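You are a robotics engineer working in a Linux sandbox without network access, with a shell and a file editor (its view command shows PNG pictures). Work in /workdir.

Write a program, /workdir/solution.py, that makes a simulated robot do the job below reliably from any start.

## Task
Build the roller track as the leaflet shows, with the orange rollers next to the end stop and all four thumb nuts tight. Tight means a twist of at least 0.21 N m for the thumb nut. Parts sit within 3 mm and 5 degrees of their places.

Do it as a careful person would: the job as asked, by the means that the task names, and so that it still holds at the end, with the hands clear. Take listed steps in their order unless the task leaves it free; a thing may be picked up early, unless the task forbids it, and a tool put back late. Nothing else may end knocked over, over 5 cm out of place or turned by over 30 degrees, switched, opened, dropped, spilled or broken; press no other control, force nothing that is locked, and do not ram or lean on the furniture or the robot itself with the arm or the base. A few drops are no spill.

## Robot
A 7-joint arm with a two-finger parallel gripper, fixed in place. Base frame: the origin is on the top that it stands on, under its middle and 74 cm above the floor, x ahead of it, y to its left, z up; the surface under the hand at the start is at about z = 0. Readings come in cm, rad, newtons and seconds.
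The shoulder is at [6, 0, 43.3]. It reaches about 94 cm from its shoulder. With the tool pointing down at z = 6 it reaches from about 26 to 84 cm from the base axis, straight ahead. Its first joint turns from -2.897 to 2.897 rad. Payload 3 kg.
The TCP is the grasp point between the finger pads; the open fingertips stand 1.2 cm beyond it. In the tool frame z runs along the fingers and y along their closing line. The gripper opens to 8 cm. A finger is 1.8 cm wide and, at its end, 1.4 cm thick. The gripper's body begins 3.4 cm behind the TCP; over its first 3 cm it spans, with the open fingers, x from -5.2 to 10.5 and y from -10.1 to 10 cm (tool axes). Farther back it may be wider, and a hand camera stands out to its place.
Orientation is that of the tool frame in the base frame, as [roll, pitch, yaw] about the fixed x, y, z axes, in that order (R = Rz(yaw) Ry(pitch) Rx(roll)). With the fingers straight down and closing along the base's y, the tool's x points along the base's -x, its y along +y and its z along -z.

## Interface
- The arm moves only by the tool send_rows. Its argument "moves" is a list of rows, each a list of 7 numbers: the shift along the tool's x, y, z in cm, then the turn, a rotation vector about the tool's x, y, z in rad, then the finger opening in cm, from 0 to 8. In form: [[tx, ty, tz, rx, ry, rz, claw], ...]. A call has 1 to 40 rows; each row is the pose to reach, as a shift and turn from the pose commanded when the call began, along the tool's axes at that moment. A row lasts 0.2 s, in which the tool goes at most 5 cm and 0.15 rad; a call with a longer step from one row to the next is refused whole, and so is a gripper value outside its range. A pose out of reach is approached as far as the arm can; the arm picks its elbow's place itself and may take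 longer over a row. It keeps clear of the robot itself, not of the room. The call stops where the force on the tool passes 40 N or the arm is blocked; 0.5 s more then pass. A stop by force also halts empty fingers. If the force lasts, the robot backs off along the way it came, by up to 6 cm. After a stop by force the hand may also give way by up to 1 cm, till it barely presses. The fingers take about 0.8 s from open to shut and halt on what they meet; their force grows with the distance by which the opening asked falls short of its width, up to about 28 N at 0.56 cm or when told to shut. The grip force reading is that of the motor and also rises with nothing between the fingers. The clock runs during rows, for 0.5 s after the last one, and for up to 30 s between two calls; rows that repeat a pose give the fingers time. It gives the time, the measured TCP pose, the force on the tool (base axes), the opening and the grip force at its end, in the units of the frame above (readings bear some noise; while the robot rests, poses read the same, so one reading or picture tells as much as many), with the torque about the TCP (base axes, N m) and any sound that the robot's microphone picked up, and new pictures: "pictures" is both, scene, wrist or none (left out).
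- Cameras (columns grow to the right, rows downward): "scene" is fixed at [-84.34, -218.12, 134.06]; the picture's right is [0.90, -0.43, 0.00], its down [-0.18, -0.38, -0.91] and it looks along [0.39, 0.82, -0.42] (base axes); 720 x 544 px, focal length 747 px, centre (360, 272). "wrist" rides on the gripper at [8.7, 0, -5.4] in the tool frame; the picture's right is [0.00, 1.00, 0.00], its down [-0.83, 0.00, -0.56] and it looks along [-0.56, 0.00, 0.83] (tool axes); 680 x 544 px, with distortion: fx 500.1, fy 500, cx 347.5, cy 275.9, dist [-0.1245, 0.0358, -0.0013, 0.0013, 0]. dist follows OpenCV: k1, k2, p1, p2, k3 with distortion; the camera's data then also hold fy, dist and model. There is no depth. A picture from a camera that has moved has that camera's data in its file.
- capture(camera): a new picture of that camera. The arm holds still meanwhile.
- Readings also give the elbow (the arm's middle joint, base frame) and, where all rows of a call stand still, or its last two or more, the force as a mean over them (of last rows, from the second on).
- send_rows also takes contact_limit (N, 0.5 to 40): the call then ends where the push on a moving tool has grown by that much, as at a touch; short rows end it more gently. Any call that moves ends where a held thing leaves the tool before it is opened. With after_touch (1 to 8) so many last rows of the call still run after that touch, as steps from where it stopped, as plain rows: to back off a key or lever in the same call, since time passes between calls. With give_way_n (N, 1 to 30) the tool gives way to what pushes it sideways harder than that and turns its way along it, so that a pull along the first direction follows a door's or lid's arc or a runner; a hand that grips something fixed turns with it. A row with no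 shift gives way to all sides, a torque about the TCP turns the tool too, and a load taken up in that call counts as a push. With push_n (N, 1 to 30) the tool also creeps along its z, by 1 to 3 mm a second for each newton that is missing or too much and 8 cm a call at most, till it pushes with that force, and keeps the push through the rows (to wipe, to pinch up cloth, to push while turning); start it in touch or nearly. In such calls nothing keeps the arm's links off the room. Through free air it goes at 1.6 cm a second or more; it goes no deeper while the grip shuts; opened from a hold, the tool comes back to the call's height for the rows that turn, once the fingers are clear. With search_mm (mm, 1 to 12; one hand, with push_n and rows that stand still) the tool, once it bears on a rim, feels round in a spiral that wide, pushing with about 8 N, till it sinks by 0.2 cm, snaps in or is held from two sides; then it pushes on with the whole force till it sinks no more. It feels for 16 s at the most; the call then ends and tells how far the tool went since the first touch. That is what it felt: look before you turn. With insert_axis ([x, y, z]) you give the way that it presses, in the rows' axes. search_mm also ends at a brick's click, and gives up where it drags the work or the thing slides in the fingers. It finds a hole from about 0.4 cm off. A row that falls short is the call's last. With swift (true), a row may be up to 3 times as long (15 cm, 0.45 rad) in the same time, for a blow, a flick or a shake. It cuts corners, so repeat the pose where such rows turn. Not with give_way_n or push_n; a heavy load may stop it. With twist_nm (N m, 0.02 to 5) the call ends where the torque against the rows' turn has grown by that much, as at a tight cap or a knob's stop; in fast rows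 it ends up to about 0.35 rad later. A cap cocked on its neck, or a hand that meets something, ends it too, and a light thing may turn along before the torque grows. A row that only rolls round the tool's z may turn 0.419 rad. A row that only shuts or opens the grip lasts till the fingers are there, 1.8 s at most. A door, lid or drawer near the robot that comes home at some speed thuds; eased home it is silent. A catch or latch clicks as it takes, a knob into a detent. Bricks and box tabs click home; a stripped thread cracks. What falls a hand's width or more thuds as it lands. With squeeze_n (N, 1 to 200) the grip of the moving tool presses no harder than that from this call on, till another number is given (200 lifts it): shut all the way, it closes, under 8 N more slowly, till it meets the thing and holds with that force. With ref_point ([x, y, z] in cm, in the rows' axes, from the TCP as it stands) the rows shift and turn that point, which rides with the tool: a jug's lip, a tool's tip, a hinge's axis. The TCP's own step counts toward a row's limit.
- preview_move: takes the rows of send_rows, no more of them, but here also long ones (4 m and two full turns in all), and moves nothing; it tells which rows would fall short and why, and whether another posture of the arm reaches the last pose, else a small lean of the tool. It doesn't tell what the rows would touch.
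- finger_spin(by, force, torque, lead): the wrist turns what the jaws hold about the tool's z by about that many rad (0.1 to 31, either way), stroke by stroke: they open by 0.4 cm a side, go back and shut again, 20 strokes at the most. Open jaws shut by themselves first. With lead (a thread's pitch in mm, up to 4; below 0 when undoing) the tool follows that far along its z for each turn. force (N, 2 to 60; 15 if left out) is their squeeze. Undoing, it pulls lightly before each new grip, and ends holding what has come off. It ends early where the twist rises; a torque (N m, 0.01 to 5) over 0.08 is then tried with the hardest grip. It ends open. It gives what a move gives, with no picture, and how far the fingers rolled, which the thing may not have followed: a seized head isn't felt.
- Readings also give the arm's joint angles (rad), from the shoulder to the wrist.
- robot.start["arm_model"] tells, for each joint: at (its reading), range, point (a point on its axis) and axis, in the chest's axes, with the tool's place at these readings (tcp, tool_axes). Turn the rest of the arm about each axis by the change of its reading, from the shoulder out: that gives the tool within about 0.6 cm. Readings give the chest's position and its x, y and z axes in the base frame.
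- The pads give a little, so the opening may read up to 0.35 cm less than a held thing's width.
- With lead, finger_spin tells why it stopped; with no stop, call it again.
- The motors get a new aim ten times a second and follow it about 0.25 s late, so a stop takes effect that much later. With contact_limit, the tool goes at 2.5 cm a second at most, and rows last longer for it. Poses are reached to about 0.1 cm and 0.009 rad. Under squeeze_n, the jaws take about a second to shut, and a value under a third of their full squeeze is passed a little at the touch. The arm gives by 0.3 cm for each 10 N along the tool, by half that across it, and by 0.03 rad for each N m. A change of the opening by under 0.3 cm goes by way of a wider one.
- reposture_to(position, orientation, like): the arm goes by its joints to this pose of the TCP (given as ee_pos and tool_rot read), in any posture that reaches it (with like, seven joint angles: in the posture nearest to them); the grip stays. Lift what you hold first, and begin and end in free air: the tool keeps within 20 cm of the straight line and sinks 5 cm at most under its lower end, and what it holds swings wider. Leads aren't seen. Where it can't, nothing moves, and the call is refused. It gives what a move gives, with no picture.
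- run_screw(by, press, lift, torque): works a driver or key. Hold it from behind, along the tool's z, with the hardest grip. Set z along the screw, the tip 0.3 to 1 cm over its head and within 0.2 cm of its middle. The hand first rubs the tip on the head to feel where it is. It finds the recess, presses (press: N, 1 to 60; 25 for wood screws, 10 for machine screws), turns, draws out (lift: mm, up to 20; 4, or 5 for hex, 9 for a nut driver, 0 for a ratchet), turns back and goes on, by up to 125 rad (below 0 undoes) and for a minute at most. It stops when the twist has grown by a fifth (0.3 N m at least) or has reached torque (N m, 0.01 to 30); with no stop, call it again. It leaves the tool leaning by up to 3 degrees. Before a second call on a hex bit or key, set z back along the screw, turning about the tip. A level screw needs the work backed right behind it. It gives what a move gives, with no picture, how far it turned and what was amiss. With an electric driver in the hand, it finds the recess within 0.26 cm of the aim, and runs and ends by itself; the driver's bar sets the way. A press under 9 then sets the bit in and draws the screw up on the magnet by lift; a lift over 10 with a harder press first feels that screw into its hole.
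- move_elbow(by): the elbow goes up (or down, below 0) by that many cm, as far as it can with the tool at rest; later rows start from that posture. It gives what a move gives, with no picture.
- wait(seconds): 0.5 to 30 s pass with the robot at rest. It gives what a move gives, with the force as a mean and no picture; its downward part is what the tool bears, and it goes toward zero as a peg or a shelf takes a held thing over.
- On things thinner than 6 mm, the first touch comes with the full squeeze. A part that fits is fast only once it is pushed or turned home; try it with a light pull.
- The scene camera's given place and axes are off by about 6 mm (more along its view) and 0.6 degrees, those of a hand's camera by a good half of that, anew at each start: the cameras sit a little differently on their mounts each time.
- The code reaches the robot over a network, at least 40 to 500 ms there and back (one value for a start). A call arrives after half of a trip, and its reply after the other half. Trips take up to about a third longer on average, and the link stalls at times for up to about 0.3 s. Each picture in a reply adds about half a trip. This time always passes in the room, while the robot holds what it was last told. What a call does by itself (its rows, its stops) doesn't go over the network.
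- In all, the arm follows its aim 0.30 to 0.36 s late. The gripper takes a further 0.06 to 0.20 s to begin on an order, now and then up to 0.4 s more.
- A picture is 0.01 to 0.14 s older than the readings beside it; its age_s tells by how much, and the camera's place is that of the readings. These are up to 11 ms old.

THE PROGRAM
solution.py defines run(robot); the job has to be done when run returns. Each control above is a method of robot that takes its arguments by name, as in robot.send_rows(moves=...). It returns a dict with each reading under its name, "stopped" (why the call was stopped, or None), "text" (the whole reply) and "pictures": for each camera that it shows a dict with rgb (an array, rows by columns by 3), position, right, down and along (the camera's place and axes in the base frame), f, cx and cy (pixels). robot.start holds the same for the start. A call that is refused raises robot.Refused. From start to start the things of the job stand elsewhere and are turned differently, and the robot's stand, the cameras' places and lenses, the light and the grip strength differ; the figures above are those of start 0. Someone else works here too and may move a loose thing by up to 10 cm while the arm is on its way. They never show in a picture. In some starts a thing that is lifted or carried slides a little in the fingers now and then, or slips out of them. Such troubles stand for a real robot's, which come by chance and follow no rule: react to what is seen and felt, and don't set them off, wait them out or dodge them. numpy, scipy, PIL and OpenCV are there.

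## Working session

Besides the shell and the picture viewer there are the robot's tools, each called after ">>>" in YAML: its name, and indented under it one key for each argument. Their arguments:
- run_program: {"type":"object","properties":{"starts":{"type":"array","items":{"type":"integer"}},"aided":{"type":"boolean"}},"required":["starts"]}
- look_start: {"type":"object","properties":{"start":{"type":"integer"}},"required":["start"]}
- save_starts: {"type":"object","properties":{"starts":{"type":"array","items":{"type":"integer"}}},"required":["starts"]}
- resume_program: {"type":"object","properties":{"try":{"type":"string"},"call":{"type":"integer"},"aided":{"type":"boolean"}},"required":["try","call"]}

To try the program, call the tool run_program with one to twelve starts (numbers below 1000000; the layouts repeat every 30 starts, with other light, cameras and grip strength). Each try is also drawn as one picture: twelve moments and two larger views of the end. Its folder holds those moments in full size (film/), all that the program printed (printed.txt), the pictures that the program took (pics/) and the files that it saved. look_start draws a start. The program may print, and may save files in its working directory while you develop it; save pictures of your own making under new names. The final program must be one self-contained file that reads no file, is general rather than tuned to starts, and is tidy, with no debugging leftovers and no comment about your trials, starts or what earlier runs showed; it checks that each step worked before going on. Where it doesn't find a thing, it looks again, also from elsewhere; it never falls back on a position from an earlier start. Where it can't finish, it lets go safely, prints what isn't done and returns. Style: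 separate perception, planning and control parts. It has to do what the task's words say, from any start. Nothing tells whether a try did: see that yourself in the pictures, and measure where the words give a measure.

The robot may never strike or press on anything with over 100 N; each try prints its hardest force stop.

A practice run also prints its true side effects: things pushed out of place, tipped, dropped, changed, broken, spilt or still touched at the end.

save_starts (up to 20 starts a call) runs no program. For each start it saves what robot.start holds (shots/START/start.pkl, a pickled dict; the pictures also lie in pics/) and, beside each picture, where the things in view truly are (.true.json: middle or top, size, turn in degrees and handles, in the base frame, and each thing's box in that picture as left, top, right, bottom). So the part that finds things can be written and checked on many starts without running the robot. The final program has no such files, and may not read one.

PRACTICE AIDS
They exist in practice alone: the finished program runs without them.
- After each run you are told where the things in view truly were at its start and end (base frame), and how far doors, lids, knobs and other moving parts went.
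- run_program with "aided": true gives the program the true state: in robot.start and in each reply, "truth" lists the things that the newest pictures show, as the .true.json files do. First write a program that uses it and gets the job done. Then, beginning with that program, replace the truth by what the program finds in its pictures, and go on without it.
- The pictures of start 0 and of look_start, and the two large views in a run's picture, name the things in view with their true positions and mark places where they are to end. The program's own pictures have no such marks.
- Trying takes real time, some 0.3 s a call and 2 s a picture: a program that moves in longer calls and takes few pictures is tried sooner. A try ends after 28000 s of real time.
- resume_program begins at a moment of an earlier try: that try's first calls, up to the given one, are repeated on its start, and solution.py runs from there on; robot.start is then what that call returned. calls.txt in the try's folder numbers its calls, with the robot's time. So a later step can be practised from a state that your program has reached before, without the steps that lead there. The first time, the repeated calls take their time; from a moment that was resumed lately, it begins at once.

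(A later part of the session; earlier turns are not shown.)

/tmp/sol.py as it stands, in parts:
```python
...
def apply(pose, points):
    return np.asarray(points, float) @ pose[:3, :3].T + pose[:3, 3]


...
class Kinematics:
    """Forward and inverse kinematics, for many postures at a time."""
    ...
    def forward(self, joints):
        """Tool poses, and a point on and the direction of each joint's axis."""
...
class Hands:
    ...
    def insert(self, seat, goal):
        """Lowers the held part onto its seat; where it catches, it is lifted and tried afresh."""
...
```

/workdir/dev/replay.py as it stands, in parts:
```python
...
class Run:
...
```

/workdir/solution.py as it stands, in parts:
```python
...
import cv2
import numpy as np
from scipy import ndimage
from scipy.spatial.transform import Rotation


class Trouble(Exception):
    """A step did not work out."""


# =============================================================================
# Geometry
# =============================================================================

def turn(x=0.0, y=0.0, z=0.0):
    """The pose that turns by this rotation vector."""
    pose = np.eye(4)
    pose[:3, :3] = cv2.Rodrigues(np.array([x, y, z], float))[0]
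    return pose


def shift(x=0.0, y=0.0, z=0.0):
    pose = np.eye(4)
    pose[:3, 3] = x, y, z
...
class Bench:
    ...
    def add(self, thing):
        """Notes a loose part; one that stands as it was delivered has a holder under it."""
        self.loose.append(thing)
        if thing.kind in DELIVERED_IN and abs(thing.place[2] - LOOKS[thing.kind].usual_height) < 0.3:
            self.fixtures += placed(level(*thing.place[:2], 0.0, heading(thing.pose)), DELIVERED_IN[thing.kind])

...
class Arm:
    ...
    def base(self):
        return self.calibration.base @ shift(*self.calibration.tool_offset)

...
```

```bash
cd /workdir && cat > /tmp/f1.py <<'E'
import sys; sys.path.insert(0,'/workdir/dev')
from replay import *
import glob,os
for d in sorted(glob.glob('/workdir/runs/022_*')):
    r=Run(d)
    print(os.path.basename(d))
    for l in r.log:
        if l['tag']=='call' and l['o']['stopped']:
            s=l['o']['stopped']
            if 'force' in s.lower() or '40' in s or 'block' in s:
                print('  ',l['call'],l['name'],{k:v for k,v in l['kw'].items() if k not in('moves','like','position','orientation')},apply(r.base,l['o']['ee_pos']).round(1),l['o']['force'],s[:200])
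E
python /tmp/f1.py
```

```text
022_start11
   72 send_rows {'contact_limit': 6.0} [ 0.  13.8  4.5] [1.2, -1.4, 1.1] stopped in row 23: the force on the tool changed by as much as was asked; the commanded pose now lies on the row's line, as far along as the tool got
   113 send_rows {'contact_limit': 6.0} [-0.1  4.6  4.6] [0.2, 0.5, -0.1] stopped in row 23: the force on the tool changed by as much as was asked; the commanded pose now lies on the row's line, as far along as the tool got
   138 send_rows {'contact_limit': 6.0} [0.  0.  4.5] [-0.3, -0.3, -1.4] stopped in row 23: the force on the tool changed by as much as was asked; the commanded pose now lies on the row's line, as far along as the tool got
   183 send_rows {'contact_limit': 6.0} [ 0.  -9.2  4.4] [-0.4, -0.1, -0.5] stopped in row 23: the force on the tool changed by as much as was asked; the commanded pose now lies on the row's line, as far along as the tool got
   205 send_rows {'contact_limit': 6.0} [  0.  -13.7   4.6] [0.0, 0.2, -1.1] stopped in row 23: the force on the tool changed by as much as was asked; the commanded pose now lies on the row's line, as far along as the tool got
   226 send_rows {'contact_limit': 6.0} [  0.2 -18.3   4.5] [0.7, 0.4, -0.2] stopped in row 23: the force on the tool changed by as much as was asked; the commanded pose now lies on the row's line, as far along as the tool got
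   244 send_rows {'contact_limit': 6.0} [  1.5 -21.7   7. ] [-0.7, 0.2, 0.0] stopped in row 38: the force on the tool changed by as much as was asked; the commanded pose now lies on the row's line, as far along as the tool got
   271 send_rows {'contact_limit': 5.0} [-21.3  23.2   2.9] [-1.2, -0.1, -0.5] stopped in row 10: the force on the tool changed by as much as was asked; the commanded pose now lies on the row's line, as far along as the tool got
   272 send_rows {'push_n': 9.0} [-21.2  23.5   2.9] [-0.1, 0.6, -1.8] stopped in row 3: the force on the tool passed its limit at 40 N (the readings are from after the stop); the commanded pose is now the measured one
   288 send_rows {'contact_limit': 5.0} [-21.3  23.3   2.9] [0.2, 0.6, -0.8] stopped in row 10: the force on the tool changed by as much as was asked; the commanded pose now lies on the row's line, as far along as the tool got
   314 send_rows {'contact_limit': 4.0} [ 8.8 13.1 10. ] [-0.9, 0.2, 0.0] stopped in row 5: the force on the tool changed by as much as was asked; the commanded pose now lies on the row's line, as far along as the tool got
   387 send_rows {'contact_limit': 5.0} [-12.9  -1.2   2.9] [0.3, 0.3, 0.8] stopped in row 10: the force on the tool changed by as much as was asked; the commanded pose now lies on the row's line, as far along as the tool got
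   388 send_rows {'push_n': 9.0} [-12.9   7.6   2.9] [0.2, -0.4, 0.7] stopped in row 15: the force on the tool passed its limit at 40 N (the readings are from after the stop); the commanded pose is now the measured one
022_start12
   56 send_rows {'contact_limit': 6.0} [ 0.1 18.4  4.1] [-0.8, -0.4, 2.1] stopped in row 23: the force on the tool changed by as much as was asked; the commanded pose now lies on the row's line, as far along as the tool got
   143 send_rows {'contact_limit': 6.0} [0.2 0.  4.5] [0.0, -0.5, -0.5] stopped in row 23: the force on the tool changed by as much as was asked; the commanded pose now lies on the row's line, as far along as the tool got
   192 send_rows {'contact_limit': 6.0} [-0.1 -9.2  4.5] [-1.6, -0.8, 0.2] stopped in row 23: the force on the tool changed by as much as was asked; the commanded pose now lies on the row's line, as far along as the tool got
   238 send_rows {'contact_limit': 6.0} [  0.1 -18.3   4.6] [-2.9, -1.7, -3.1] stopped in row 22: the force on the tool changed by as much as was asked; the commanded pose now lies on the row's line, as far along as the tool got
   257 send_rows {'contact_limit': 6.0} [  1.4 -21.7   6.7] [-0.5, 0.4, 2.5] stopped in row 37: the force on the tool changed by as much as was asked; the commanded pose now lies on the row's line, as far along as the tool got
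   272 send_rows {'contact_limit': 15.0} [15.8 -6.5  8.1] [-0.3, 0.1, -0.4] stopped in row 16: the force on the tool changed by as much as was asked; the commanded pose now lies on the row's line, as far along as the tool got
   296 send_rows {'contact_limit': 6.0} [ 8.7 11.5  7.2] [-1.8, -0.1, 1.5] stopped in row 28: the force on the tool changed by as much as was asked; the commanded pose now lies on the row's line, as far along as the tool got
   322 send_rows {'contact_limit': 6.0} [-8.7 11.6  6.6] [-0.6, 0.5, 1.0] stopped in row 28: the force on the tool changed by as much as was asked; the commanded pose now lies on the row's line, as far along as the tool got
   350 send_rows {'contact_limit': 7.0} [ 8.7 16.1  8.9] [0.9, -0.8, 0.2] stopped in row 8: the force on the tool changed by as much as was asked; the commanded pose now lies on the row's line, as far along as the tool got
022_start13
   56 send_rows {'contact_limit': 6.0} [-14.   31.9   2. ] [-1.0, 1.2, 0.3] stopped in row 9: the force on the tool changed by as much as was asked; the commanded pose now lies on the row's line, as far along as the tool got
   75 send_rows {'contact_limit': 6.0} [ 0.1 18.3  4.4] [0.5, -1.1, -0.4] stopped in row 23: the force on the tool changed by as much as was asked; the commanded pose now lies on the row's line, as far along as the tool got
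   125 send_rows {'contact_limit': 6.0} [0.1 9.2 4.6] [-0.8, 0.4, 0.9] stopped in row 23: the force on the tool changed by as much as was asked; the commanded pose now lies on the row's line, as far along as the tool got
   277 send_rows {'contact_limit': 6.0} [-0.1 -4.7  4.6] [0.3, 0.0, -0.5] stopped in row 23: the force on the tool changed by as much as was asked; the commanded pose now lies on the row's line, as far along as the tool got
   304 send_rows {'contact_limit': 6.0} [ 0.  -9.3  4.5] [0.2, 0.8, 1.7] stopped in row 23: the force on the tool changed by as much as was asked; the commanded pose now lies on the row's line, as far along as the tool got
   328 send_rows {'contact_limit': 6.0} [ -0.1 -13.8   4.6] [-0.3, 0.5, -2.2] stopped in row 23: the force on the tool changed by as much as was asked; the commanded pose now lies on the row's line, as far along as the tool got
   349 send_rows {'contact_limit': 6.0} [  0.1 -18.5   4.4] [-5.7, -1.5, 23.4] stopped in row 23: the force on the tool changed by as much as was asked; the commanded pose now lies on the row's line, as far along as the tool got
   398 send_rows {'contact_limit': 4.0} [-12.  -30.8   6.8] [0.3, 0.0, 2.5] stopped in row 22: the force on the tool changed by as much as was asked; the commanded pose now lies on the row's line, as far along as the tool got
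   417 send_rows {} [ 17.  -23.3  66. ] [0.6, -0.2, 0.2] stopped in row 4: the arm was blocked (hand on something outside); the commanded pose is now the measured one
   418 send_rows {} [ 16.8 -23.2  66.2] [-0.5, 0.4, -0.3] stopped in row 2: the arm was blocked (hand on something outside); the commanded pose is now the measured one
   419 send_rows {} [ 16.7 -23.2  66.3] [0.5, -0.5, 0.6] stopped in row 2: the arm was blocked (hand on something outside); the commanded pose is now the measured one
022_start2
   81 send_rows {'contact_limit': 6.0} [-0.1 13.8  4.4] [0.1, -0.1, 0.9] stopped in row 23: the force on the tool changed by as much as was asked; the commanded pose now lies on the row's line, as far along as the tool got
   101 send_rows {'contact_limit': 6.0} [0.  9.2 4.5] [0.5, -0.3, 0.8] stopped in row 23: the force on the tool changed by as much as was asked; the commanded pose now lies on the row's line, as far along as the tool got
   124 send_rows {'contact_limit': 6.0} [-0.   4.6  4.5] [0.9, -0.2, 0.2] stopped in row 23: the force on the tool changed by as much as was asked; the commanded pose now lies on the row's line, as far along as the tool got
   150 send_rows {'contact_limit': 6.0} [ 0.  -0.   4.5] [1.3, 0.2, 1.3] stopped in row 23: the force on the tool changed by as much as was asked; the commanded pose now lies on the row's line, as far along as the tool got
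   169 send_rows {'contact_limit': 6.0} [-0.  -4.6  4.4] [0.0, -0.7, -1.6] stopped in row 23: the force on the tool changed by as much as was asked; the commanded pose now lies on the row's line, as far along as the tool got
   191 send_rows {'contact_limit': 6.0} [ 0.1 -9.2  4.5] [-0.1, 0.7, -0.6] stopped in row 23: the force on the tool changed by as much as was asked; the commanded pose now lies on the row's line, as far along as the tool got
   241 send_rows {'contact_limit': 6.0} [ -0.2 -13.8   4.5] [1.0, -0.2, -0.9] stopped in row 23: the force on the tool changed by as much as was asked; the commanded pose now lies on the row's line, as far along as the tool got
   263 send_rows {'contact_limit': 6.0} [  0.1 -18.4   4.5] [0.6, 0.4, -1.0] stopped in row 23: the force on the tool changed by as much as was asked; the commanded pose now lies on the row's line, as far along as the tool got
   288 send_rows {'contact_limit': 4.0} [-10.  -32.3   4.9] [-2.7, -0.5, 3.1] stopped in row 32: the force on the tool changed by as much as was asked; the commanded pose now lies on the row's line, as far along as the tool got
   306 send_rows {} [ 15.7 -21.7  62.5] [-1.0, 0.4, -0.3] stopped in row 5: the arm was blocked (hand on something outside); the commanded pose is now the measured one
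   307 send_rows {} [ 16.9 -21.7  64.5] [0.1, 0.2, -0.9] stopped in row 4: the arm was blocked (hand on something outside); the commanded pose is now the measured one
   308 send_rows {} [ 15.5 -21.8  64.7] [-0.1, 0.6, -0.3] stopped in row 2: the arm was blocked (hand on something outside); the commanded pose is now the measured one
   309 send_rows {} [ 16.8 -21.8  66.7] [0.5, 0.6, 0.5] stopped in row 4: the arm was blocked (hand on something outside); the commanded pose is now the measured one
   310 send_rows {} [ 16.8 -21.8  66.8] [0.5, -0.2, -0.2] stopped in row 2: the arm was blocked (hand on something outside); the commanded pose is now the measured one
022_start20
   56 send_rows {'contact_limit': 6.0} [-20.   40.9   1.4] [1.0, 1.4, 0.3] stopped in row 9: the force on the tool changed by as much as was asked; the commanded pose now lies on the row's line, as far along as the tool got
   126 send_rows {'contact_limit': 6.0} [-0.1  9.1  4.4] [-0.9, 0.3, -0.5] stopped in row 23: the force on the tool changed by as much as was asked; the commanded pose now lies on the row's line, as far along as the tool got
   169 send_rows {'contact_limit': 6.0} [0.1 0.  4.5] [0.0, -0.7, 0.3] stopped in row 23: the force on the tool changed by as much as was asked; the commanded pose now lies on the row's line, as far along as the tool got
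   192 send_rows {'contact_limit': 6.0} [-0.1 -4.6  4.8] [-0.6, -3.6, -2.9] stopped in row 21: the force on the tool changed by as much as was asked; the commanded pose now lies on the row's line, as far along as the tool got
   244 send_rows {'contact_limit': 6.0} [-0.2 -9.3  4.3] [0.5, 0.9, 3.5] stopped in row 23: the force on the tool changed by as much as was asked; the commanded pose now lies on the row's line, as far along as the tool got
   264 send_rows {'contact_limit': 6.0} [ -0.  -13.8   4.6] [0.8, -0.5, -2.4] stopped in row 22: the force on the tool changed by as much as was asked; the commanded pose now lies on the row's line, as far along as the tool got
   285 send_rows {'contact_limit': 6.0} [  0.  -18.4   4.6] [-1.4, -1.0, -2.1] stopped in row 23: the force on the tool changed by as much as was asked; the commanded pose now lies on the row's line, as far along as the tool got
   309 send_rows {'contact_limit': 6.0} [ -1.6 -21.7   6.8] [0.5, -0.4, -0.2] stopped in row 38: the force on the tool changed by as much as was asked; the commanded pose now lies on the row's line, as far along as the tool got
   337 send_rows {'contact_limit': 5.0} [-18.7 -12.7   2.9] [0.5, 0.5, 0.6] stopped in row 10: the force on the tool changed by as much as was asked; the commanded pose now lies on the row's line, as far along as the tool got
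   372 send_rows {'contact_limit': 6.0} [  8.8 -11.4   6.9] [-0.1, 0.7, 0.5] stopped in row 28: the force on the tool changed by as much as was asked; the commanded pose now lies on the row's line, as far along as the tool got
   384 send_rows {'contact_limit': 5.0} [-13.4  -8.    2.9] [-0.8, -0.8, 0.5] stopped in row 10: the force on the tool changed by as much as was asked; the commanded pose now lies on the row's line, as far along as the tool got
   420 send_rows {'contact_limit': 6.0} [ -8.7 -11.6   6.7] [-0.7, -0.2, -1.2] stopped in row 28: the force on the tool changed by as much as was asked; the commanded pose now lies on the row's line, as far along as the tool got
   444 send_rows {'contact_limit': 7.0} [ 8.8 16.   8.9] [2.0, -3.4, -0.1] stopped in row 8: the force on the tool changed by as much as was asked; the commanded pose now lies on the row's line, as far along as the tool got
022_start28
   59 send_rows {'contact_limit': 6.0} [-13.9  44.    2.3] [-0.3, 0.1, 0.4] stopped in row 5: the force on the tool changed by as much as was asked; the commanded pose now lies on the row's line, as far along as the tool got
   83 send_rows {'contact_limit': 6.0} [ 0.1 18.4  4.3] [0.6, -0.4, -0.9] stopped in row 23: the force on the tool changed by as much as was asked; the commanded pose now lies on the row's line, as far along as the tool got
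   106 send_rows {'contact_limit': 6.0} [-0.2 13.7  4.4] [1.7, -0.1, 2.3] stopped in row 23: the force on the tool changed by as much as was asked; the commanded pose now lies on the row's line, as far along as the tool got
   129 send_rows {'contact_limit': 6.0} [0.  9.1 4.4] [0.9, -0.5, 3.1] stopped in row 23: the force on the tool changed by as much as was asked; the commanded pose now lies on the row's line, as far along as the tool got
   152 send_rows {'contact_limit': 6.0} [-0.1  4.6  4.6] [1.6, -1.8, 0.8] stopped in row 23: the force on the tool changed by as much as was asked; the commanded pose now lies on the row's line, as far along as the tool got
   175 send_rows {'contact_limit': 6.0} [-0.2 -0.1  4.6] [2.7, -1.0, 1.6] stopped in row 23: the force on the tool changed by as much as was asked; the commanded pose now lies on the row's line, as far along as the tool got
   201 send_rows {'contact_limit': 6.0} [ 0.1 -4.7  4.5] [0.3, 0.3, -0.3] stopped in row 23: the force on the tool changed by as much as was asked; the commanded pose now lies on the row's line, as far along as the tool got
   229 send_rows {'contact_limit': 6.0} [-0.2 -9.2  5.2] [0.8, 0.2, -1.4] stopped in row 18: the force on the tool changed by as much as was asked; the commanded pose now lies on the row's line, as far along as the tool got
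   231 send_rows {'contact_limit': 6.0} [-0.2 -9.2  4.4] [1.1, -0.6, -1.9] stopped in row 5: the force on the tool changed by as much as was asked; the commanded pose now lies on the row's line, as far along as the tool got
   279 send_rows {'contact_limit': 6.0} [  0.1 -13.7   5.6] [-1.7, 0.7, -1.0] stopped in row 17: the force on the tool changed by as much as was asked; the commanded pose now lies on the row's line, as far along as the tool got
   281 send_rows {'contact_limit': 6.0} [  0.1 -13.8   5.1] [0.2, 0.2, -1.2] stopped in row 4: the force on the tool changed by as much as was asked; the commanded pose now lies on the row's line, as far along as the tool got
   289 send_rows {'contact_limit': 6.0} [ -0.1 -13.8   4.5] [-0.3, 0.6, 0.2] stopped in row 23: the force on the tool changed by as much as was asked; the commanded pose now lies on the row's line, as far along as the tool got
   309 send_rows {'contact_limit': 6.0} [ -0.2 -18.4   4.3] [1.2, -1.6, -1.0] stopped in row 23: the force on the tool changed by as much as was asked; the commanded pose now lies on the row's line, as far along as the tool got
   331 send_rows {'contact_limit': 6.0} [  1.5 -21.7   6.6] [0.5, -0.7, 1.3] stopped in row 38: the force on the tool changed by as much as was asked; the commanded pose now lies on the row's line, as far along as the tool got
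   357 send_rows {'contact_limit': 5.0} [-25.9 -18.3   3.1] [-0.3, 0.3, 0.8] stopped in row 9: the force on the tool changed by as much as was asked; the commanded pose now lies on the row's line, as far along as the tool got
   393 send_rows {'contact_limit': 6.0} [  8.8 -13.2   7.1] [-0.8, -0.9, 0.3] stopped in row 28: the force on the tool changed by as much as was asked; the commanded pose now lies on the row's line, as far along as the tool got
   405 send_rows {'contact_limit': 5.0} [-12.2  24.6   2.9] [-0.2, 0.3, 1.4] stopped in row 9: the force on the tool changed by as much as was asked; the commanded pose now lies on the row's line, as far along as the tool got
   406 send_rows {'push_n': 9.0} [-12.2  30.    2.9] [-1.6, -3.6, 26.9] stopped in row 10: the force on the tool passed its limit at 40 N (the readings are from after the stop); the commanded pose is now the measured one
   421 send_rows {'contact_limit': 5.0} [-12.   25.5   2.9] [-0.7, -0.6, 0.1] stopped in row 10: the force on the tool changed by as much as was asked; the commanded pose now lies on the row's line, as far along as the tool got
   422 send_rows {'push_n': 9.0} [-12.   25.7   2.9] [1.0, 0.3, 1.3] stopped in row 3: the force on the tool passed its limit at 40 N (the readings are from after the stop); the commanded pose is now the measured one
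   438 send_rows {'contact_limit': 5.0} [-12.   25.6   2.9] [0.1, -0.5, 0.8] stopped in row 10: the force on the tool changed by as much as was asked; the commanded pose now lies on the row's line, as far along as the tool got
   467 send_rows {'contact_limit': 6.0} [-8.7 11.6  7.3] [-0.7, 0.4, -1.7] stopped in row 27: the force on the tool changed by as much as was asked; the commanded pose now lies on the row's line, as far along as the tool got
   493 send_rows {'contact_limit': 7.0} [ 8.7 16.   8.8] [-1.5, 0.1, -0.1] stopped in row 7: the force on the tool changed by as much as was asked; the commanded pose now lies on the row's line, as far along as the tool got
022_start6
   57 send_rows {'contact_limit': 6.0} [-0.2 18.4  4.2] [-2.5, -4.1, 1.0] stopped in row 23: the force on the tool changed by as much as was asked; the commanded pose now lies on the row's line, as far along as the tool got
   81 send_rows {'contact_limit': 6.0} [ 0.1 13.7  4.4] [-0.4, 0.3, 0.7] stopped in row 23: the force on the tool changed by as much as was asked; the commanded pose now lies on the row's line, as far along as the tool got
   102 send_rows {'contact_limit': 6.0} [0.2 9.2 4.5] [-0.5, -0.2, -0.8] stopped in row 23: the force on the tool changed by as much as was asked; the commanded pose now lies on the row's line, as far along as the tool got
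   124 send_rows {'contact_limit': 6.0} [-0.1  4.6  4.6] [-0.9, -0.2, -0.5] stopped in row 23: the force on the tool changed by as much as was asked; the commanded pose now lies on the row's line, as far along as the tool got
   145 send_rows {'contact_limit': 6.0} [-0.2 -0.1  4.4] [0.1, 0.5, -1.2] stopped in row 23: the force on the tool changed by as much as was asked; the commanded pose now lies on the row's line, as far along as the tool got
   167 send_rows {'contact_limit': 6.0} [-0.  -4.7  4.5] [0.2, 0.2, -1.0] stopped in row 23: the force on the tool changed by as much as was asked; the commanded pose now lies on the row's line, as far along as the tool got
   189 send_rows {'contact_limit': 6.0} [ 0.2 -9.2  5.1] [0.0, 0.4, -1.7] stopped in row 18: the force on the tool changed by as much as was asked; the commanded pose now lies on the row's line, as far along as the tool got
   191 send_rows {'contact_limit': 6.0} [ 0.1 -9.3  4.4] [-0.1, 0.3, -0.9] stopped in row 3: the force on the tool changed by as much as was asked; the commanded pose now lies on the row's line, as far along as the tool got
   213 send_rows {'contact_limit': 6.0} [ -0.  -13.9   4.5] [-0.1, 0.9, 1.2] stopped in row 23: the force on the tool changed by as much as was asked; the commanded pose now lies on the row's line, as far along as the tool got
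   233 send_rows {'contact_limit': 6.0} [  0.2 -18.4   5.5] [-1.0, -0.6, -2.6] stopped in row 16: the force on the tool changed by as much as was asked; the commanded pose now lies on the row's line, as far along as the tool got
   235 send_rows {'contact_limit': 6.0} [  0.2 -18.5   5. ] [-2.4, 0.4, 0.4] stopped in row 7: the force on the tool changed by as much as was asked; the commanded pose now lies on the row's line, as far along as the tool got
   242 send_rows {'contact_limit': 6.0} [ -0.  -18.5   4.8] [0.4, -0.3, -1.6] stopped in row 19: the force on the tool changed by as much as was asked; the commanded pose now lies on the row's line, as far along as the tool got
   244 send_rows {'contact_limit': 6.0} [  0.  -18.5   4.4] [-0.2, 0.5, -0.4] stopped in row 2: the force on the tool changed by as much as was asked; the commanded pose now lies on the row's line, as far along as the tool got
   263 send_rows {'contact_limit': 6.0} [ -1.5 -21.7   6.8] [-0.4, -0.2, -0.5] stopped in row 37: the force on the tool changed by as much as was asked; the commanded pose now lies on the row's line, as far along as the tool got
   280 send_rows {'contact_limit': 15.0} [16.6 -6.6  7.9] [1.0, 0.0, 0.2] stopped in row 17: the force on the tool changed by as much as was asked; the commanded pose now lies on the row's line, as far along as the tool got
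   296 send_rows {'contact_limit': 5.0} [-25.1 -20.8   3.2] [-0.3, -0.1, 0.8] stopped in row 10: the force on the tool changed by as much as was asked; the commanded pose now lies on the row's line, as far along as the tool got
   329 send_rows {'contact_limit': 6.0} [  8.8 -11.6   6.7] [-0.2, -0.3, -0.6] stopped in row 28: the force on the tool changed by as much as was asked; the commanded pose now lies on the row's line, as far along as the tool got
   342 send_rows {'contact_limit': 5.0} [-15.8  -2.4   2.9] [0.0, 0.1, 0.6] stopped in row 10: the force on the tool changed by as much as was asked; the commanded pose now lies on the row's line, as far along as the tool got
   377 send_rows {'contact_limit': 6.0} [ -8.6 -11.8   8.4] [0.0, 0.6, -0.4] stopped in row 17: the force on the tool changed by as much as was asked; the commanded pose now lies on the row's line, as far along as the tool got
   379 send_rows {'contact_limit': 6.0} [ -8.6 -11.7   6.9] [-0.5, -0.6, -0.9] stopped in row 5: the force on the tool changed by as much as was asked; the commanded pose now lies on the row's line, as far along as the tool got
   409 send_rows {'contact_limit': 7.0} [ 8.7 16.   8.9] [3.7, -0.2, 0.0] stopped in row 4: the force on the tool changed by as much as was asked; the commanded pose now lies on the row's line, as far along as the tool got
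022_start9
   53 send_rows {'contact_limit': 6.0} [-14.3  32.    1.7] [0.5, 0.3, 0.8] stopped in row 9: the force on the tool changed by as much as was asked; the commanded pose now lies on the row's line, as far along as the tool got
   77 send_rows {'contact_limit': 6.0} [-0.  18.4  4.3] [0.0, -0.2, -0.1] stopped in row 23: the force on the tool changed by as much as was asked; the commanded pose now lies on the row's line, as far along as the tool got
   97 send_rows {'contact_limit': 6.0} [-0.  13.7  4.4] [0.0, -0.8, -0.5] stopped in row 23: the force on the tool changed by as much as was asked; the commanded pose now lies on the row's line, as far along as the tool got
   121 send_rows {'contact_limit': 6.0} [0.2 9.1 4.6] [1.6, -0.2, 1.1] stopped in row 23: the force on the tool changed by as much as was asked; the commanded pose now lies on the row's line, as far along as the tool got
   144 send_rows {'contact_limit': 6.0} [-0.1  4.5  4.6] [-2.1, -2.4, 10.9] stopped in row 23: the force on the tool changed by as much as was asked; the commanded pose now lies on the row's line, as far along as the tool got
   169 send_rows {'contact_limit': 6.0} [-0.1 -0.   4.5] [-0.1, 0.3, -1.4] stopped in row 23: the force on the tool changed by as much as was asked; the commanded pose now lies on the row's line, as far along as the tool got
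   276 send_rows {'contact_limit': 6.0} [  0.1 -13.9   4.6] [-0.2, 0.6, -2.1] stopped in row 23: the force on the tool changed by as much as was asked; the commanded pose now lies on the row's line, as far along as the tool got
   295 send_rows {'contact_limit': 6.0} [ -0.  -18.5   4.5] [-0.1, -0.4, -1.2] stopped in row 23: the force on the tool changed by as much as was asked; the commanded pose now lies on the row's line, as far along as the tool got
   317 send_rows {'contact_limit': 6.0} [  1.5 -21.7   6.8] [-0.4, -0.8, -0.1] stopped in row 38: the force on the tool changed by as much as was asked; the commanded pose now lies on the row's line, as far along as the tool got
   350 send_rows {'contact_limit': 5.0} [-23.9 -15.    3.2] [-0.4, 0.6, 1.5] stopped in row 9: the force on the tool changed by as much as was asked; the commanded pose now lies on the row's line, as far along as the tool got
   385 send_rows {'contact_limit': 6.0} [  8.7 -11.4   7.1] [-0.5, -0.7, 0.7] stopped in row 25: the force on the tool changed by as much as was asked; the commanded pose now lies on the row's line, as far along as the tool got
   387 send_rows {'contact_limit': 6.0} [  8.7 -11.4   7.1] [0.1, -2.7, 0.7] stopped in row 5: the force on the tool changed by as much as was asked; the commanded pose now lies on the row's line, as far along as the tool got
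   393 send_rows {'contact_limit': 6.0} [  8.8 -11.3   8.3] [-0.1, 0.7, -1.2] stopped in row 17: the force on the tool changed by as much as was asked; the commanded pose now lies on the row's line, as far along as the tool got
   395 send_rows {'contact_limit': 6.0} [  8.7 -11.4   6.6] [0.2, -1.5, -0.5] stopped in row 4: the force on the tool changed by as much as was asked; the commanded pose now lies on the row's line, as far along as the tool got
   407 send_rows {'contact_limit': 5.0} [-14.   -7.8   2.9] [0.3, -1.3, 1.2] stopped in row 11: the force on the tool changed by as much as was asked; the commanded pose now lies on the row's line, as far along as the tool got
   443 send_rows {'contact_limit': 6.0} [ -8.7 -12.9   7.3] [-0.3, 0.1, -0.2] stopped in row 26: the force on the tool changed by as much as was asked; the commanded pose now lies on the row's line, as far along as the tool got
   489 send_rows {'contact_limit': 7.0} [ 8.7 16.   8.8] [-2.6, -3.9, -0.3] stopped in row 8: the force on the tool changed by as much as was asked; the commanded pose now lies on the row's line, as far along as the tool got
```

```bash
cd /workdir && cat > /tmp/f2.py <<'E'
import sys; sys.path.insert(0,'/workdir/dev')
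from replay import *
import glob,os
rows=[]
for d in sorted(glob.glob('/workdir/runs/0[12]*')):
    try: r=Run(d)
    except Exception as e: continue
    prev=np.array(r.start['joint angles'])
    for l in r.log:
        if l['tag']=='call':
            q=np.array(l['o']['joint angles'])
            if l['name']=='reposture_to': rows.append((1,prev,np.array(l['kw'].get('like',q)),q,np.array(l['kw']['position']),d[-12:]))
            prev=q
        elif l['tag']=='refused' and 'like' in l['kw']: rows.append((0,prev,np.array(l['kw']['like']),None,np.array(l['kw']['position']),d[-12:]))
pickle.dump(rows,open('/tmp/swings.pkl','wb'))
print(len(rows),sum(r[0] for r in rows))
np.set_printoptions(precision=2,suppress=True,linewidth=200)
print('refused')
for r in rows:
    if not r[0]: print(r[5],r[1],r[2],r[4].round(0),'r %.0f'%np.hypot(*r[4][:2]))
print('accepted with |q6|<.2 target')
n=0
for r in rows:
    if r[0] and abs(r[2][5])<.17:
        n+=1
        if n<22: print(r[5],r[1],r[2],(r[3]-r[2]).round(2)[[2,4]],r[4].round(0),'r %.0f'%np.hypot(*r[4][:2]))
print(n)
E
python /tmp/f2.py
```

```text
282 267
refused
/022_start12 [-0.58  0.33  0.84  2.65  2.38 -0.36  0.23] [ 0.76  0.11 -0.77  2.87  0.35  0.21  2.  ] [41. -4. 17.] r 41
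/022_start13 [-0.12  0.46 -0.74  2.66 -1.95 -0.33  0.06] [-0.71  0.29  0.26  2.8  -0.94  0.09  0.48] [38. -7. 13.] r 39
/022_start13 [-0.12  0.46 -0.74  2.66 -1.95 -0.33  0.06] [-0.95  0.18  0.41  2.89 -0.68  0.11 -2.15] [ 36. -11.  15.] r 38
/022_start13 [-0.12  0.46 -0.74  2.66 -1.95 -0.33  0.06] [-0.98  0.17  0.39  2.91 -0.69  0.1  -1.96] [ 35. -12.  15.] r 37
/022_start13 [-0.12  0.46 -0.74  2.66 -1.95 -0.33  0.06] [-1.    0.15  0.35  2.93 -0.7   0.08 -1.77] [ 34. -14.  15.] r 36
/022_start13 [ 0.2   0.5  -0.93  2.61 -2.03 -0.45 -0.17] [-0.92  0.2   0.43  2.86 -0.67  0.13 -2.35] [ 38. -10.  15.] r 39
/022_start13 [-0.27  0.39 -0.62  2.71 -2.   -0.25 -3.33] [-0.62  0.31  0.27  2.74 -0.67  0.14 -2.85] [42. -7. 13.] r 42
s/022_start2 [ 0.02  0.34 -0.57  2.71 -2.27 -0.23  0.2 ] [-0.42  0.27  0.25  2.83 -1.    0.08  0.83] [38.  3. 13.] r 38
s/022_start2 [ 0.02  0.34 -0.57  2.71 -2.27 -0.23  0.2 ] [-0.44  0.28  0.28  2.81 -0.79  0.11 -2.3 ] [40.  1. 13.] r 40
s/022_start2 [ 0.02  0.34 -0.57  2.71 -2.27 -0.23  0.2 ] [-0.48  0.25  0.25  2.85 -0.85  0.08 -2.06] [38. -0. 13.] r 38
s/022_start2 [ 0.02  0.34 -0.57  2.71 -2.27 -0.23  0.2 ] [-0.48  0.22  0.18  2.9  -0.89  0.05 -1.86] [36. -2. 13.] r 36
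s/022_start2 [ 0.02  0.34 -0.57  2.71 -2.27 -0.23  0.2 ] [-0.46  0.2   0.08  2.94 -0.94  0.02 -1.64] [35. -4. 14.] r 35
/022_start28 [-0.73  0.31 -0.42  2.82 -1.9  -0.13 -0.63] [-0.89  0.19  0.3   2.84 -0.43  0.13 -1.65] [ 37. -16.  15.] r 40
/022_start28 [-0.73  0.31 -0.42  2.82 -1.9  -0.13 -0.63] [-1.04  0.12  0.23  2.99 -0.6   0.04 -1.65] [ 30. -17.  15.] r 34
/022_start28 [-0.73  0.31 -0.42  2.82 -1.9  -0.13 -0.63] [-0.72  0.19  0.27  2.75 -0.2   0.22 -1.78] [ 42. -15.  16.] r 44
accepted with |q6|<.2 target
s/018_start1 [ 0.17  0.37  0.01  2.81  0.02 -0.03  0.16] [-0.49  0.24  0.34  2.79  2.51 -0.16 -1.1 ] [ 0.02 -0.04] [26. -8. 14.] r 27
/018_start12 [ 0.07 -0.29 -0.61  2.38 -0.11  1.19  0.34] [ 0.15  0.47 -0.24  2.55 -2.43 -0.17 -1.58] [-0.01  0.03] [34.  3. 10.] r 34
/018_start20 [ 0.05 -0.32 -0.07  2.47 -0.02  1.2   0.  ] [-0.51  0.35  0.04  2.8  -2.19  0.02 -1.49] [-0.02  0.  ] [28. -3. 11.] r 29
s/018_start9 [ 0.52 -0.06 -0.44  2.64  0.02  1.4   0.09] [-0.93  0.29  0.17  2.81  2.37 -0.07  1.73] [-0.01 -0.02] [ 17. -18.  13.] r 25
s/021_start1 [ 0.59 -0.12 -0.07  2.27  0.09  1.17  0.48] [ 1.74  0.45 -0.27  2.68  1.36  0.12  1.85] [-0.08  0.05] [18. 31. 10.] r 36
s/021_start1 [ 1.1   0.09 -0.3   2.35  0.47  1.2   0.51] [ 1.33  0.36 -0.15  2.76  1.18  0.06  1.66] [-0.04  0.06] [26. 26. 11.] r 36
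/021_start12 [-0.67 -0.23  0.1   2.37  0.07  1.19  0.19] [ 0.35  0.39  0.05  2.75  1.72 -0.02  1.01] [-0.    0.04] [34.  3. 10.] r 34
/021_start12 [-0.33 -0.21  0.08  2.69  0.32  1.22  0.33] [ 0.46  0.46 -0.06  2.62  2.34 -0.05  0.4 ] [-0.02 -0.05] [34.  3. 10.] r 34
/021_start12 [-0.32 -0.23  0.07  2.71  0.33  1.21  0.33] [ 0.46  0.46 -0.07  2.62  2.35 -0.05  0.37] [-0.02 -0.06] [33.  3. 10.] r 34
/021_start12 [-0.33 -0.23  0.09  2.71  0.33  1.22  0.33] [ 0.46  0.46 -0.07  2.62  2.34 -0.05  0.39] [ 0.   -0.07] [33.  3. 10.] r 34
/021_start12 [-0.33 -0.22  0.08  2.7   0.33  1.21  0.33] [ 0.44  0.46 -0.06  2.62  2.33 -0.05  0.39] [-0.02 -0.07] [34.  3. 10.] r 34
/021_start12 [-0.32 -0.22  0.07  2.69  0.33  1.22  0.33] [ 0.44  0.46 -0.06  2.62  2.33 -0.05  0.39] [-0.02 -0.05] [34.  3. 10.] r 34
/021_start12 [-0.33 -0.21  0.08  2.7   0.33  1.21  0.33] [ 0.44  0.46 -0.06  2.62  2.32 -0.05  0.41] [-0.02 -0.05] [34.  3. 10.] r 34
/021_start12 [-0.33 -0.21  0.09  2.69  0.33  1.22  0.33] [ 0.44  0.46 -0.06  2.62  2.3  -0.05  0.43] [-0.02 -0.05] [34.  3. 10.] r 34
/021_start12 [-0.33 -0.21  0.08  2.69  0.33  1.21  0.33] [ 0.44  0.46 -0.06  2.62  2.3  -0.05  0.43] [-0.03 -0.07] [34.  2. 10.] r 34
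/021_start12 [-0.33 -0.19  0.08  2.67  0.33  1.22  0.33] [ 0.41  0.44 -0.07  2.63  2.39 -0.04  0.29] [-0.01 -0.03] [33.  1. 10.] r 33
/021_start12 [-0.84  0.41  0.73  2.33  2.5  -0.53 -0.4 ] [ 0.5   0.56 -0.16  2.58  2.39  0.02  0.31] [-0.01 -0.02] [33.  1.  7.] r 33
/021_start12 [-0.33 -0.2   0.07  2.68  0.33  1.22  0.33] [ 0.43  0.45 -0.04  2.63  2.26 -0.06  0.46] [-0.01 -0.04] [34.  2. 10.] r 34
/021_start13 [ 0.29 -0.23  0.04  2.38  0.08  1.19  0.29] [ 1.63  0.43 -0.16  2.7   1.37  0.07  1.74] [ 0.04 -0.01] [18. 30. 10.] r 35
/021_start13 [ 1.19  0.58 -0.55  2.31  0.75  0.43  1.59] [ 0.62  0.38  0.13  2.71  2.44 -0.07  1.32] [-0.02 -0.03] [26. 12. 11.] r 29
/021_start13 [ 0.54 -0.19  0.14  2.67  0.41  1.19  0.41] [ 1.35  0.45  0.07  2.65  1.8  -0.1   1.08] [0.   0.04] [20. 28. 10.] r 34
89
```

```bash
cd /workdir && cat > /tmp/f3.py <<'E'
import sys; sys.path.insert(0,'/workdir/dev')
from replay import *
import glob,os
np.set_printoptions(precision=2,suppress=True,linewidth=200)
out=[]
for d in sorted(glob.glob('/workdir/runs/0[12]*')):
    try: r=Run(d)
    except Exception as e: continue
    K=Kinematics(r.start)
    prev=np.array(r.start['joint angles']); gap=8; ff=0
    for l in r.log:
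        ok=None
        if l['tag']=='call':
            if l['name']=='reposture_to': ok=1
        elif l['tag']=='refused' and 'like' in l['kw']: ok=0
        if ok is not None and 'like' in l['kw']:
            like=np.array(l['kw']['like']); T,P,A=K.forward(np.linspace(prev,like,30))
            tilt=np.arccos(np.clip(T[:,:3,2]@T[0,:3,2],-1,1)); pl=T[:,:3,3]
            dev=np.linalg.norm(pl-np.linspace(pl[0],pl[-1],30),axis=1).max(); sink=pl[[0,-1],2].min()-pl[:,2].min()
            out.append((ok,ff>10,gap,tilt.max(),dev,sink,pl[0,2],pl[-1,2],np.abs(like-prev).max(),d[-11:], l['o']['t']-t if ok else 0))
        if l['tag']=='call': prev=np.array(l['o']['joint angles']); gap=l['o']['finger_gap']; ff=l['o']['finger_force']; t=l['o']['t']
for o in out:
    if o[1] or not o[0]: print('ok' if o[0] else 'NO','load' if o[1] else '    ','gap %.1f tilt %.2f dev %.1f sink %.1f z %.0f %.0f dq %.1f %s dt %.1f'%o[2:])
E
python /tmp/f3.py
```

```text
ok load gap 2.8 tilt 0.43 dev 32.5 sink 0.0 z 10 11 dq 4.2 017_start13 dt 7.9
ok load gap 2.2 tilt 0.05 dev 2.7 sink 0.5 z 15 13 dq 0.8 018_start13 dt 2.2
ok load gap 0.0 tilt 0.61 dev 15.8 sink 0.0 z 40 11 dq 2.2 018_start20 dt 4.3
ok load gap 0.0 tilt 0.60 dev 6.2 sink 0.0 z 29 11 dq 1.1 /021_start1 dt 2.9
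ok load gap 2.6 tilt 0.01 dev 3.2 sink 0.0 z 8 13 dq 0.8 /021_start1 dt 3.4
ok load gap 0.6 tilt 0.74 dev 5.2 sink 1.0 z 15 12 dq 3.2 021_start12 dt 5.3
ok load gap 2.2 tilt 0.03 dev 3.4 sink 0.0 z 20 7 dq 1.3 021_start12 dt 4.0
ok load gap 0.0 tilt 0.19 dev 4.0 sink 1.2 z 13 11 dq 1.7 021_start13 dt 3.4
ok load gap 0.0 tilt 0.68 dev 13.9 sink 0.0 z 10 29 dq 2.2 021_start13 dt 3.9
ok load gap 2.6 tilt 0.07 dev 4.5 sink 0.0 z 5 16 dq 1.4 021_start13 dt 3.5
ok load gap 0.0 tilt 0.76 dev 16.2 sink 0.0 z 40 11 dq 2.5 021_start20 dt 4.7
ok load gap 0.0 tilt 0.60 dev 14.8 sink 0.0 z 13 29 dq 2.2 021_start20 dt 4.3
ok load gap 2.2 tilt 0.03 dev 2.6 sink 0.0 z 21 10 dq 0.8 021_start20 dt 2.4
ok load gap 0.0 tilt 1.31 dev 18.3 sink 0.2 z 27 11 dq 2.4 021_start20 dt 4.4
ok load gap 0.0 tilt 0.60 dev 15.7 sink 0.0 z 13 29 dq 2.4 021_start20 dt 4.5
ok load gap 2.1 tilt 0.01 dev 1.3 sink 0.0 z 18 10 dq 0.9 021_start20 dt 2.7
ok load gap 2.1 tilt 0.03 dev 1.1 sink 0.0 z 18 10 dq 1.0 021_start20 dt 3.7
ok load gap 2.1 tilt 0.03 dev 1.2 sink 0.0 z 16 10 dq 1.1 021_start20 dt 5.4
ok load gap 0.0 tilt 0.64 dev 14.7 sink 0.0 z 10 29 dq 2.3 /021_start4 dt 4.1
ok load gap 2.7 tilt 0.13 dev 5.6 sink 0.0 z 8 13 dq 5.1 /021_start4 dt 7.7
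ok load gap 0.0 tilt 0.25 dev 7.0 sink 0.0 z 40 15 dq 1.1 022_start11 dt 2.5
ok load gap 0.0 tilt 0.03 dev 1.5 sink 0.0 z 15 11 dq 0.9 022_start11 dt 2.1
ok load gap 0.0 tilt 0.50 dev 8.1 sink 0.0 z 24 24 dq 3.2 022_start11 dt 5.3
ok load gap 0.0 tilt 0.31 dev 5.3 sink 0.0 z 24 14 dq 2.4 022_start11 dt 4.2
NO load gap 2.2 tilt 0.19 dev 6.8 sink 1.2 z 17 17 dq 2.0 022_start12 dt 0.0
ok load gap 2.7 tilt 0.08 dev 4.1 sink 0.0 z 5 12 dq 1.6 022_start12 dt 3.8
ok load gap 0.6 tilt 0.03 dev 0.6 sink 0.0 z 11 13 dq 0.6 022_start13 dt 2.2
NO load gap 0.6 tilt 0.06 dev 2.5 sink 1.3 z 13 13 dq 1.0 022_start13 dt 0.0
NO load gap 0.6 tilt 0.09 dev 3.6 sink 0.7 z 13 15 dq 2.2 022_start13 dt 0.0
NO load gap 0.6 tilt 0.09 dev 3.6 sink 0.6 z 13 15 dq 2.0 022_start13 dt 0.0
NO load gap 0.6 tilt 0.09 dev 3.6 sink 0.5 z 13 15 dq 1.8 022_start13 dt 0.0
ok load gap 0.6 tilt 0.00 dev 0.1 sink 0.0 z 13 15 dq 0.3 022_start13 dt 2.1
NO load gap 0.6 tilt 0.12 dev 4.3 sink 2.2 z 15 15 dq 2.2 022_start13 dt 0.0
ok load gap 0.6 tilt 0.05 dev 1.4 sink 0.0 z 15 12 dq 3.0 022_start13 dt 5.3
ok load gap 0.6 tilt 0.03 dev 0.7 sink 0.0 z 11 13 dq 0.5 022_start13 dt 2.1
NO load gap 0.6 tilt 0.08 dev 3.1 sink 0.9 z 13 13 dq 1.3 022_start13 dt 0.0
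NO load gap 0.6 tilt 0.08 dev 2.6 sink 0.2 z 14 13 dq 1.3 /022_start2 dt 0.0
NO load gap 0.6 tilt 0.09 dev 3.2 sink 0.2 z 14 13 dq 2.5 /022_start2 dt 0.0
NO load gap 0.6 tilt 0.09 dev 3.1 sink 0.2 z 14 13 dq 2.3 /022_start2 dt 0.0
NO load gap 0.6 tilt 0.08 dev 3.1 sink 0.1 z 14 13 dq 2.1 /022_start2 dt 0.0
NO load gap 0.6 tilt 0.08 dev 3.0 sink 0.0 z 14 14 dq 1.8 /022_start2 dt 0.0
ok load gap 0.0 tilt 0.10 dev 1.0 sink 0.0 z 40 28 dq 1.1 022_start20 dt 2.7
ok load gap 0.0 tilt 0.36 dev 10.3 sink 0.0 z 28 11 dq 2.3 022_start20 dt 4.2
ok load gap 0.0 tilt 0.04 dev 1.3 sink 0.0 z 7 14 dq 0.6 022_start20 dt 2.7
ok load gap 0.0 tilt 0.45 dev 10.9 sink 0.0 z 14 29 dq 2.1 022_start20 dt 3.9
ok load gap 0.0 tilt 0.44 dev 0.5 sink 0.4 z 29 29 dq 1.5 022_start20 dt 3.2
ok load gap 0.0 tilt 0.16 dev 3.1 sink 0.7 z 13 11 dq 1.7 022_start20 dt 3.4
ok load gap 0.0 tilt 0.08 dev 2.4 sink 0.0 z 10 17 dq 1.2 022_start20 dt 3.0
ok load gap 0.0 tilt 0.32 dev 10.8 sink 0.3 z 17 29 dq 2.1 022_start20 dt 4.1
ok load gap 0.0 tilt 0.37 dev 0.5 sink 0.2 z 29 29 dq 2.3 022_start20 dt 4.3
ok load gap 2.2 tilt 0.07 dev 1.5 sink 0.0 z 9 14 dq 1.3 022_start20 dt 3.3
ok load gap 0.0 tilt 0.39 dev 6.0 sink 0.0 z 42 32 dq 3.0 022_start28 dt 5.0
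ok load gap 0.0 tilt 0.33 dev 9.5 sink 0.0 z 32 11 dq 1.2 022_start28 dt 3.0
ok load gap 0.0 tilt 0.90 dev 6.9 sink 0.0 z 7 27 dq 1.9 022_start28 dt 4.0
NO load gap 2.1 tilt 0.07 dev 2.9 sink 0.0 z 13 15 dq 1.5 022_start28 dt 0.0
NO load gap 2.1 tilt 0.05 dev 2.5 sink 0.0 z 13 15 dq 1.3 022_start28 dt 0.0
NO load gap 2.1 tilt 0.11 dev 4.4 sink 0.0 z 13 16 dq 1.7 022_start28 dt 0.0
ok load gap 2.1 tilt 0.02 dev 1.2 sink 0.0 z 13 14 dq 0.9 022_start28 dt 4.0
ok load gap 2.1 tilt 0.08 dev 4.6 sink 0.0 z 14 18 dq 0.9 022_start28 dt 3.5
ok load gap 2.7 tilt 0.00 dev 1.0 sink 0.0 z 10 12 dq 0.3 /022_start6 dt 1.8
ok load gap 2.7 tilt 0.01 dev 0.6 sink 0.0 z 12 10 dq 0.3 /022_start6 dt 1.4
ok load gap 2.2 tilt 0.03 dev 2.2 sink 0.0 z 12 14 dq 1.4 /022_start6 dt 2.8
ok load gap 2.2 tilt 0.01 dev 1.1 sink 0.0 z 14 14 dq 0.5 /022_start6 dt 2.6
ok load gap 0.0 tilt 0.11 dev 3.8 sink 0.4 z 13 11 dq 2.7 /022_start6 dt 4.6
ok load gap 0.0 tilt 0.38 dev 10.8 sink 0.0 z 10 29 dq 2.8 /022_start6 dt 4.6
ok load gap 0.0 tilt 0.46 dev 0.9 sink 0.2 z 29 29 dq 1.4 /022_start6 dt 2.8
ok load gap 2.2 tilt 0.17 dev 1.2 sink 0.0 z 9 15 dq 0.6 /022_start6 dt 1.9
ok load gap 2.2 tilt 0.04 dev 2.1 sink 0.0 z 12 14 dq 1.4 /022_start9 dt 3.9
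ok load gap 2.2 tilt 0.01 dev 0.9 sink 0.0 z 14 14 dq 0.4 /022_start9 dt 2.6
ok load gap 0.0 tilt 0.09 dev 3.4 sink 0.2 z 13 11 dq 2.2 /022_start9 dt 3.9
ok load gap 0.0 tilt 0.54 dev 10.6 sink 0.0 z 10 29 dq 1.9 /022_start9 dt 3.6
ok load gap 0.0 tilt 0.42 dev 0.9 sink 0.0 z 29 29 dq 1.3 /022_start9 dt 2.8
ok load gap 2.2 tilt 0.08 dev 0.6 sink 0.0 z 7 15 dq 0.5 /022_start9 dt 1.8
ok load gap 2.2 tilt 0.05 dev 0.1 sink 0.0 z 15 15 dq 0.2 /022_start9 dt 2.3
```

```bash
cd /workdir && grep -n "^28[0-4]" runs/022_start2/calls.txt | cut -c1-250; cat > /tmp/f4.py <<'E'
import sys; sys.path.insert(0,'/workdir/dev')
from replay import *
r=Run('022_start2')
sn=[l for l in r.log if l['tag']=='refused'][0]
print(sn['kw']); print(sn['aim'].round(2)); print(r.base.round(2))
K=Kinematics(r.start)
q0=sn['joints']; q1=np.array(sn['kw']['like'])
L=[]
for s in (0,.15,.3,.5,.7,.85,1):
    q=q0+(q1-q0)*s; T=K.forward(q[None])[0][0]
    L.append((T[:3,3].round(2).tolist(),Rotation.from_matrix(T[:3,:3]).as_euler('xyz').round(3).tolist(),q.round(3).tolist()))
open('/workdir/solution.py','w').write('''
import numpy as np
KW=%r
L=%r
def run(robot):
    s=robot.start; home=dict(position=s['ee_pos'],orientation=s['tool_rot'],like=s['joint angles'])
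    print(home)
    def go(tag,back=True,**kw):
        try:
            t=robot.wait(seconds=.5)['t']; o=robot.reposture_to(**kw); print(tag,'ok dt %%.1f'%%(o['t']-t),np.round(o['joint angles'],2).tolist(),o['stopped'])
        except robot.Refused as e: print(tag,'NO',str(e)[:40]); return False
        if back:
            try: robot.reposture_to(**home)
            except robot.Refused as e: print('   back NO')
        return True
    go('same',**KW)
    for k,(p,o,q) in enumerate(L[1:]): go('part%%d'%%k,position=p,orientation=o,like=q)
    for dz in (2,4,8): go('up%%d'%%dz,position=list(np.add(KW['position'],[0,0,dz])),orientation=KW['orientation'],like=KW['like'])
    go('home like',position=KW['position'],orientation=KW['orientation'],like=home['like'])
    go('nolike',position=KW['position'],orientation=KW['orientation'])
    for k,(p,o,q) in enumerate(L[1:]): go('hop%%d'%%k,False,position=p,orientation=o,like=q)
'''%(sn['kw'],L))
E
python /tmp/f4.py
```

```text
280:280 629.1 s capture
281:281 631.3 s send_rows
282:282 633.3 s send_rows
283:283 643.7 s send_rows
284:284 645.5 s send_rows
{'position': [38.2676724922928, 2.6756316436873746, 13.043138623353686], 'like': [-0.4153425631319383, 0.2743515097508733, 0.2539654555061329, 2.8254893448741587, -1.002898079830426, 0.0793663556372867, 0.8283412590360785], 'orientation': [-3.1415804114799335, 0.00750430647728928, -3.1394063285193092]}
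[[ -0.    -1.    -0.01 -10.09]
 [ -1.     0.     0.   -32.39]
 [ -0.     0.01  -1.    13.62]
 [  0.     0.     0.     1.  ]]
[[  1.     0.     0.   -39.97]
 [ -0.     1.     0.   -24.39]
 [  0.     0.     1.    -0.26]
 [  0.     0.     0.     1.  ]]
```

>>> resume_program:
  try: "022_start2"
  call: 282

```text
start 2: the program ran to its end; ended at 687 s after 39 calls; force stops 0; side effects: track stop is still touched; picture: runs/023_start2/film.png
truly, at the start (base frame, cm): steel roller middle [40.5, 69.7, 2.4], turned -90.0 degrees; steel roller middle [40.5, 60.9, 2.4], turned -90.0 degrees; steel roller middle [40.5, 56.3, 2.4], turned -90.0 degrees; steel roller middle [40.5, 52.1, 2.4], turned -90.0 degrees; steel roller middle [40.5, -4.3, 2.4], turned -90.0 degrees; steel roller middle [40.5, -13.1, 2.4], turned -90.0 degrees; steel roller middle [40.5, -17.5, 2.4], turned -90.0 degrees; brake roller middle [40.5, 65.1, 2.4], turned -90.0 degrees; brake roller middle [40.5, -8.9, 2.4], turned -90.0 degrees; red end stop middle [25.5, -9.6, 4.4], turned 0.0 degrees; yellow guide bar middle [19.7, 19.7, 0.9], turned -86.0 degrees; yellow guide bar middle [27.7, 21.8, 0.9], turned -92.0 degrees; thumb nut middle [29.7, 75.3, 0.8], turned 91.0 degrees; thumb nut middle [15.8, 55.8, 0.8], turned 95.0 degrees; thumb nut middle [20.6, 54.2, 0.8], turned -5.0 degrees; thumb nut middle [20.6, 47.0, 0.8], turned -34.0 degrees
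truly, at the end (base frame, cm): steel roller middle [39.9, 38.3, 4.2], turned -90.0 degrees; steel roller middle [40.0, 24.4, 4.2], turned -90.0 degrees; steel roller middle [40.0, 15.3, 4.2], turned -90.0 degrees; steel roller middle [39.9, 19.9, 4.2], turned -90.0 degrees; steel roller middle [39.9, 42.9, 4.2], turned -90.0 degrees; steel roller middle [40.0, 29.1, 4.2], turned -90.0 degrees; steel roller middle [40.0, 33.6, 4.2], turned -90.0 degrees; brake roller middle [40.0, 10.6, 4.2], turned -90.0 degrees; brake roller middle [40.0, 6.0, 4.2], turned -90.0 degrees; red end stop middle [40.0, 2.7, 11.6], turned -90.0 degrees; yellow guide bar middle [19.7, 19.7, 0.9], turned -86.0 degrees; yellow guide bar middle [27.7, 21.8, 0.9], turned -92.0 degrees; thumb nut middle [29.7, 75.3, 0.8], turned 91.0 degrees; thumb nut middle [15.8, 55.8, 0.8], turned 95.0 degrees; thumb nut middle [20.6, 54.2, 0.8], turned -5.0 degrees; thumb nut middle [20.6, 47.0, 0.8], turned -34.0 degrees
{'position': [29.95, -8.0, 13.92], 'orientation': [3.135, 0.001, -1.573], 'like': [0.019, 0.339, -0.567, 2.707, -2.274, -0.234, 0.195]}
same NO it found no way there; nothing moved
part0 ok dt 1.7 [-0.06, 0.33, -0.44, 2.73, -2.07, -0.18, 0.27] None
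part1 ok dt 1.9 [-0.11, 0.32, -0.32, 2.74, -1.88, -0.14, 0.37] None
part2 ok dt 2.2 [-0.21, 0.3, -0.14, 2.77, -1.61, -0.08, 0.49] None
part3 NO it found no way there; nothing moved
part4 NO it found no way there; nothing moved
part5 NO it found no way there; nothing moved
up2 NO it found no way there; nothing moved
up4 NO it found no way there; nothing moved
up8 NO it found no way there; nothing moved
home like NO it found no way there; nothing moved
nolike NO it found no way there; nothing moved
hop0 ok dt 1.6 [-0.06, 0.32, -0.44, 2.74, -2.03, -0.18, 0.22] None
hop1 ok dt 1.6 [-0.09, 0.32, -0.34, 2.75, -1.84, -0.14, 0.34] None
hop2 ok dt 1.6 [-0.21, 0.31, -0.15, 2.77, -1.63, -0.08, 0.5] None
hop3 ok dt 1.7 [-0.26, 0.29, -0.02, 2.79, -1.39, -0.02, 0.65] None
hop4 ok dt 1.6 [-0.33, 0.28, 0.12, 2.81, -1.16, 0.03, 0.7] None
hop5 ok dt 1.6 [-0.34, 0.27, 0.19, 2.83, -0.96, 0.06, 0.79] None
```

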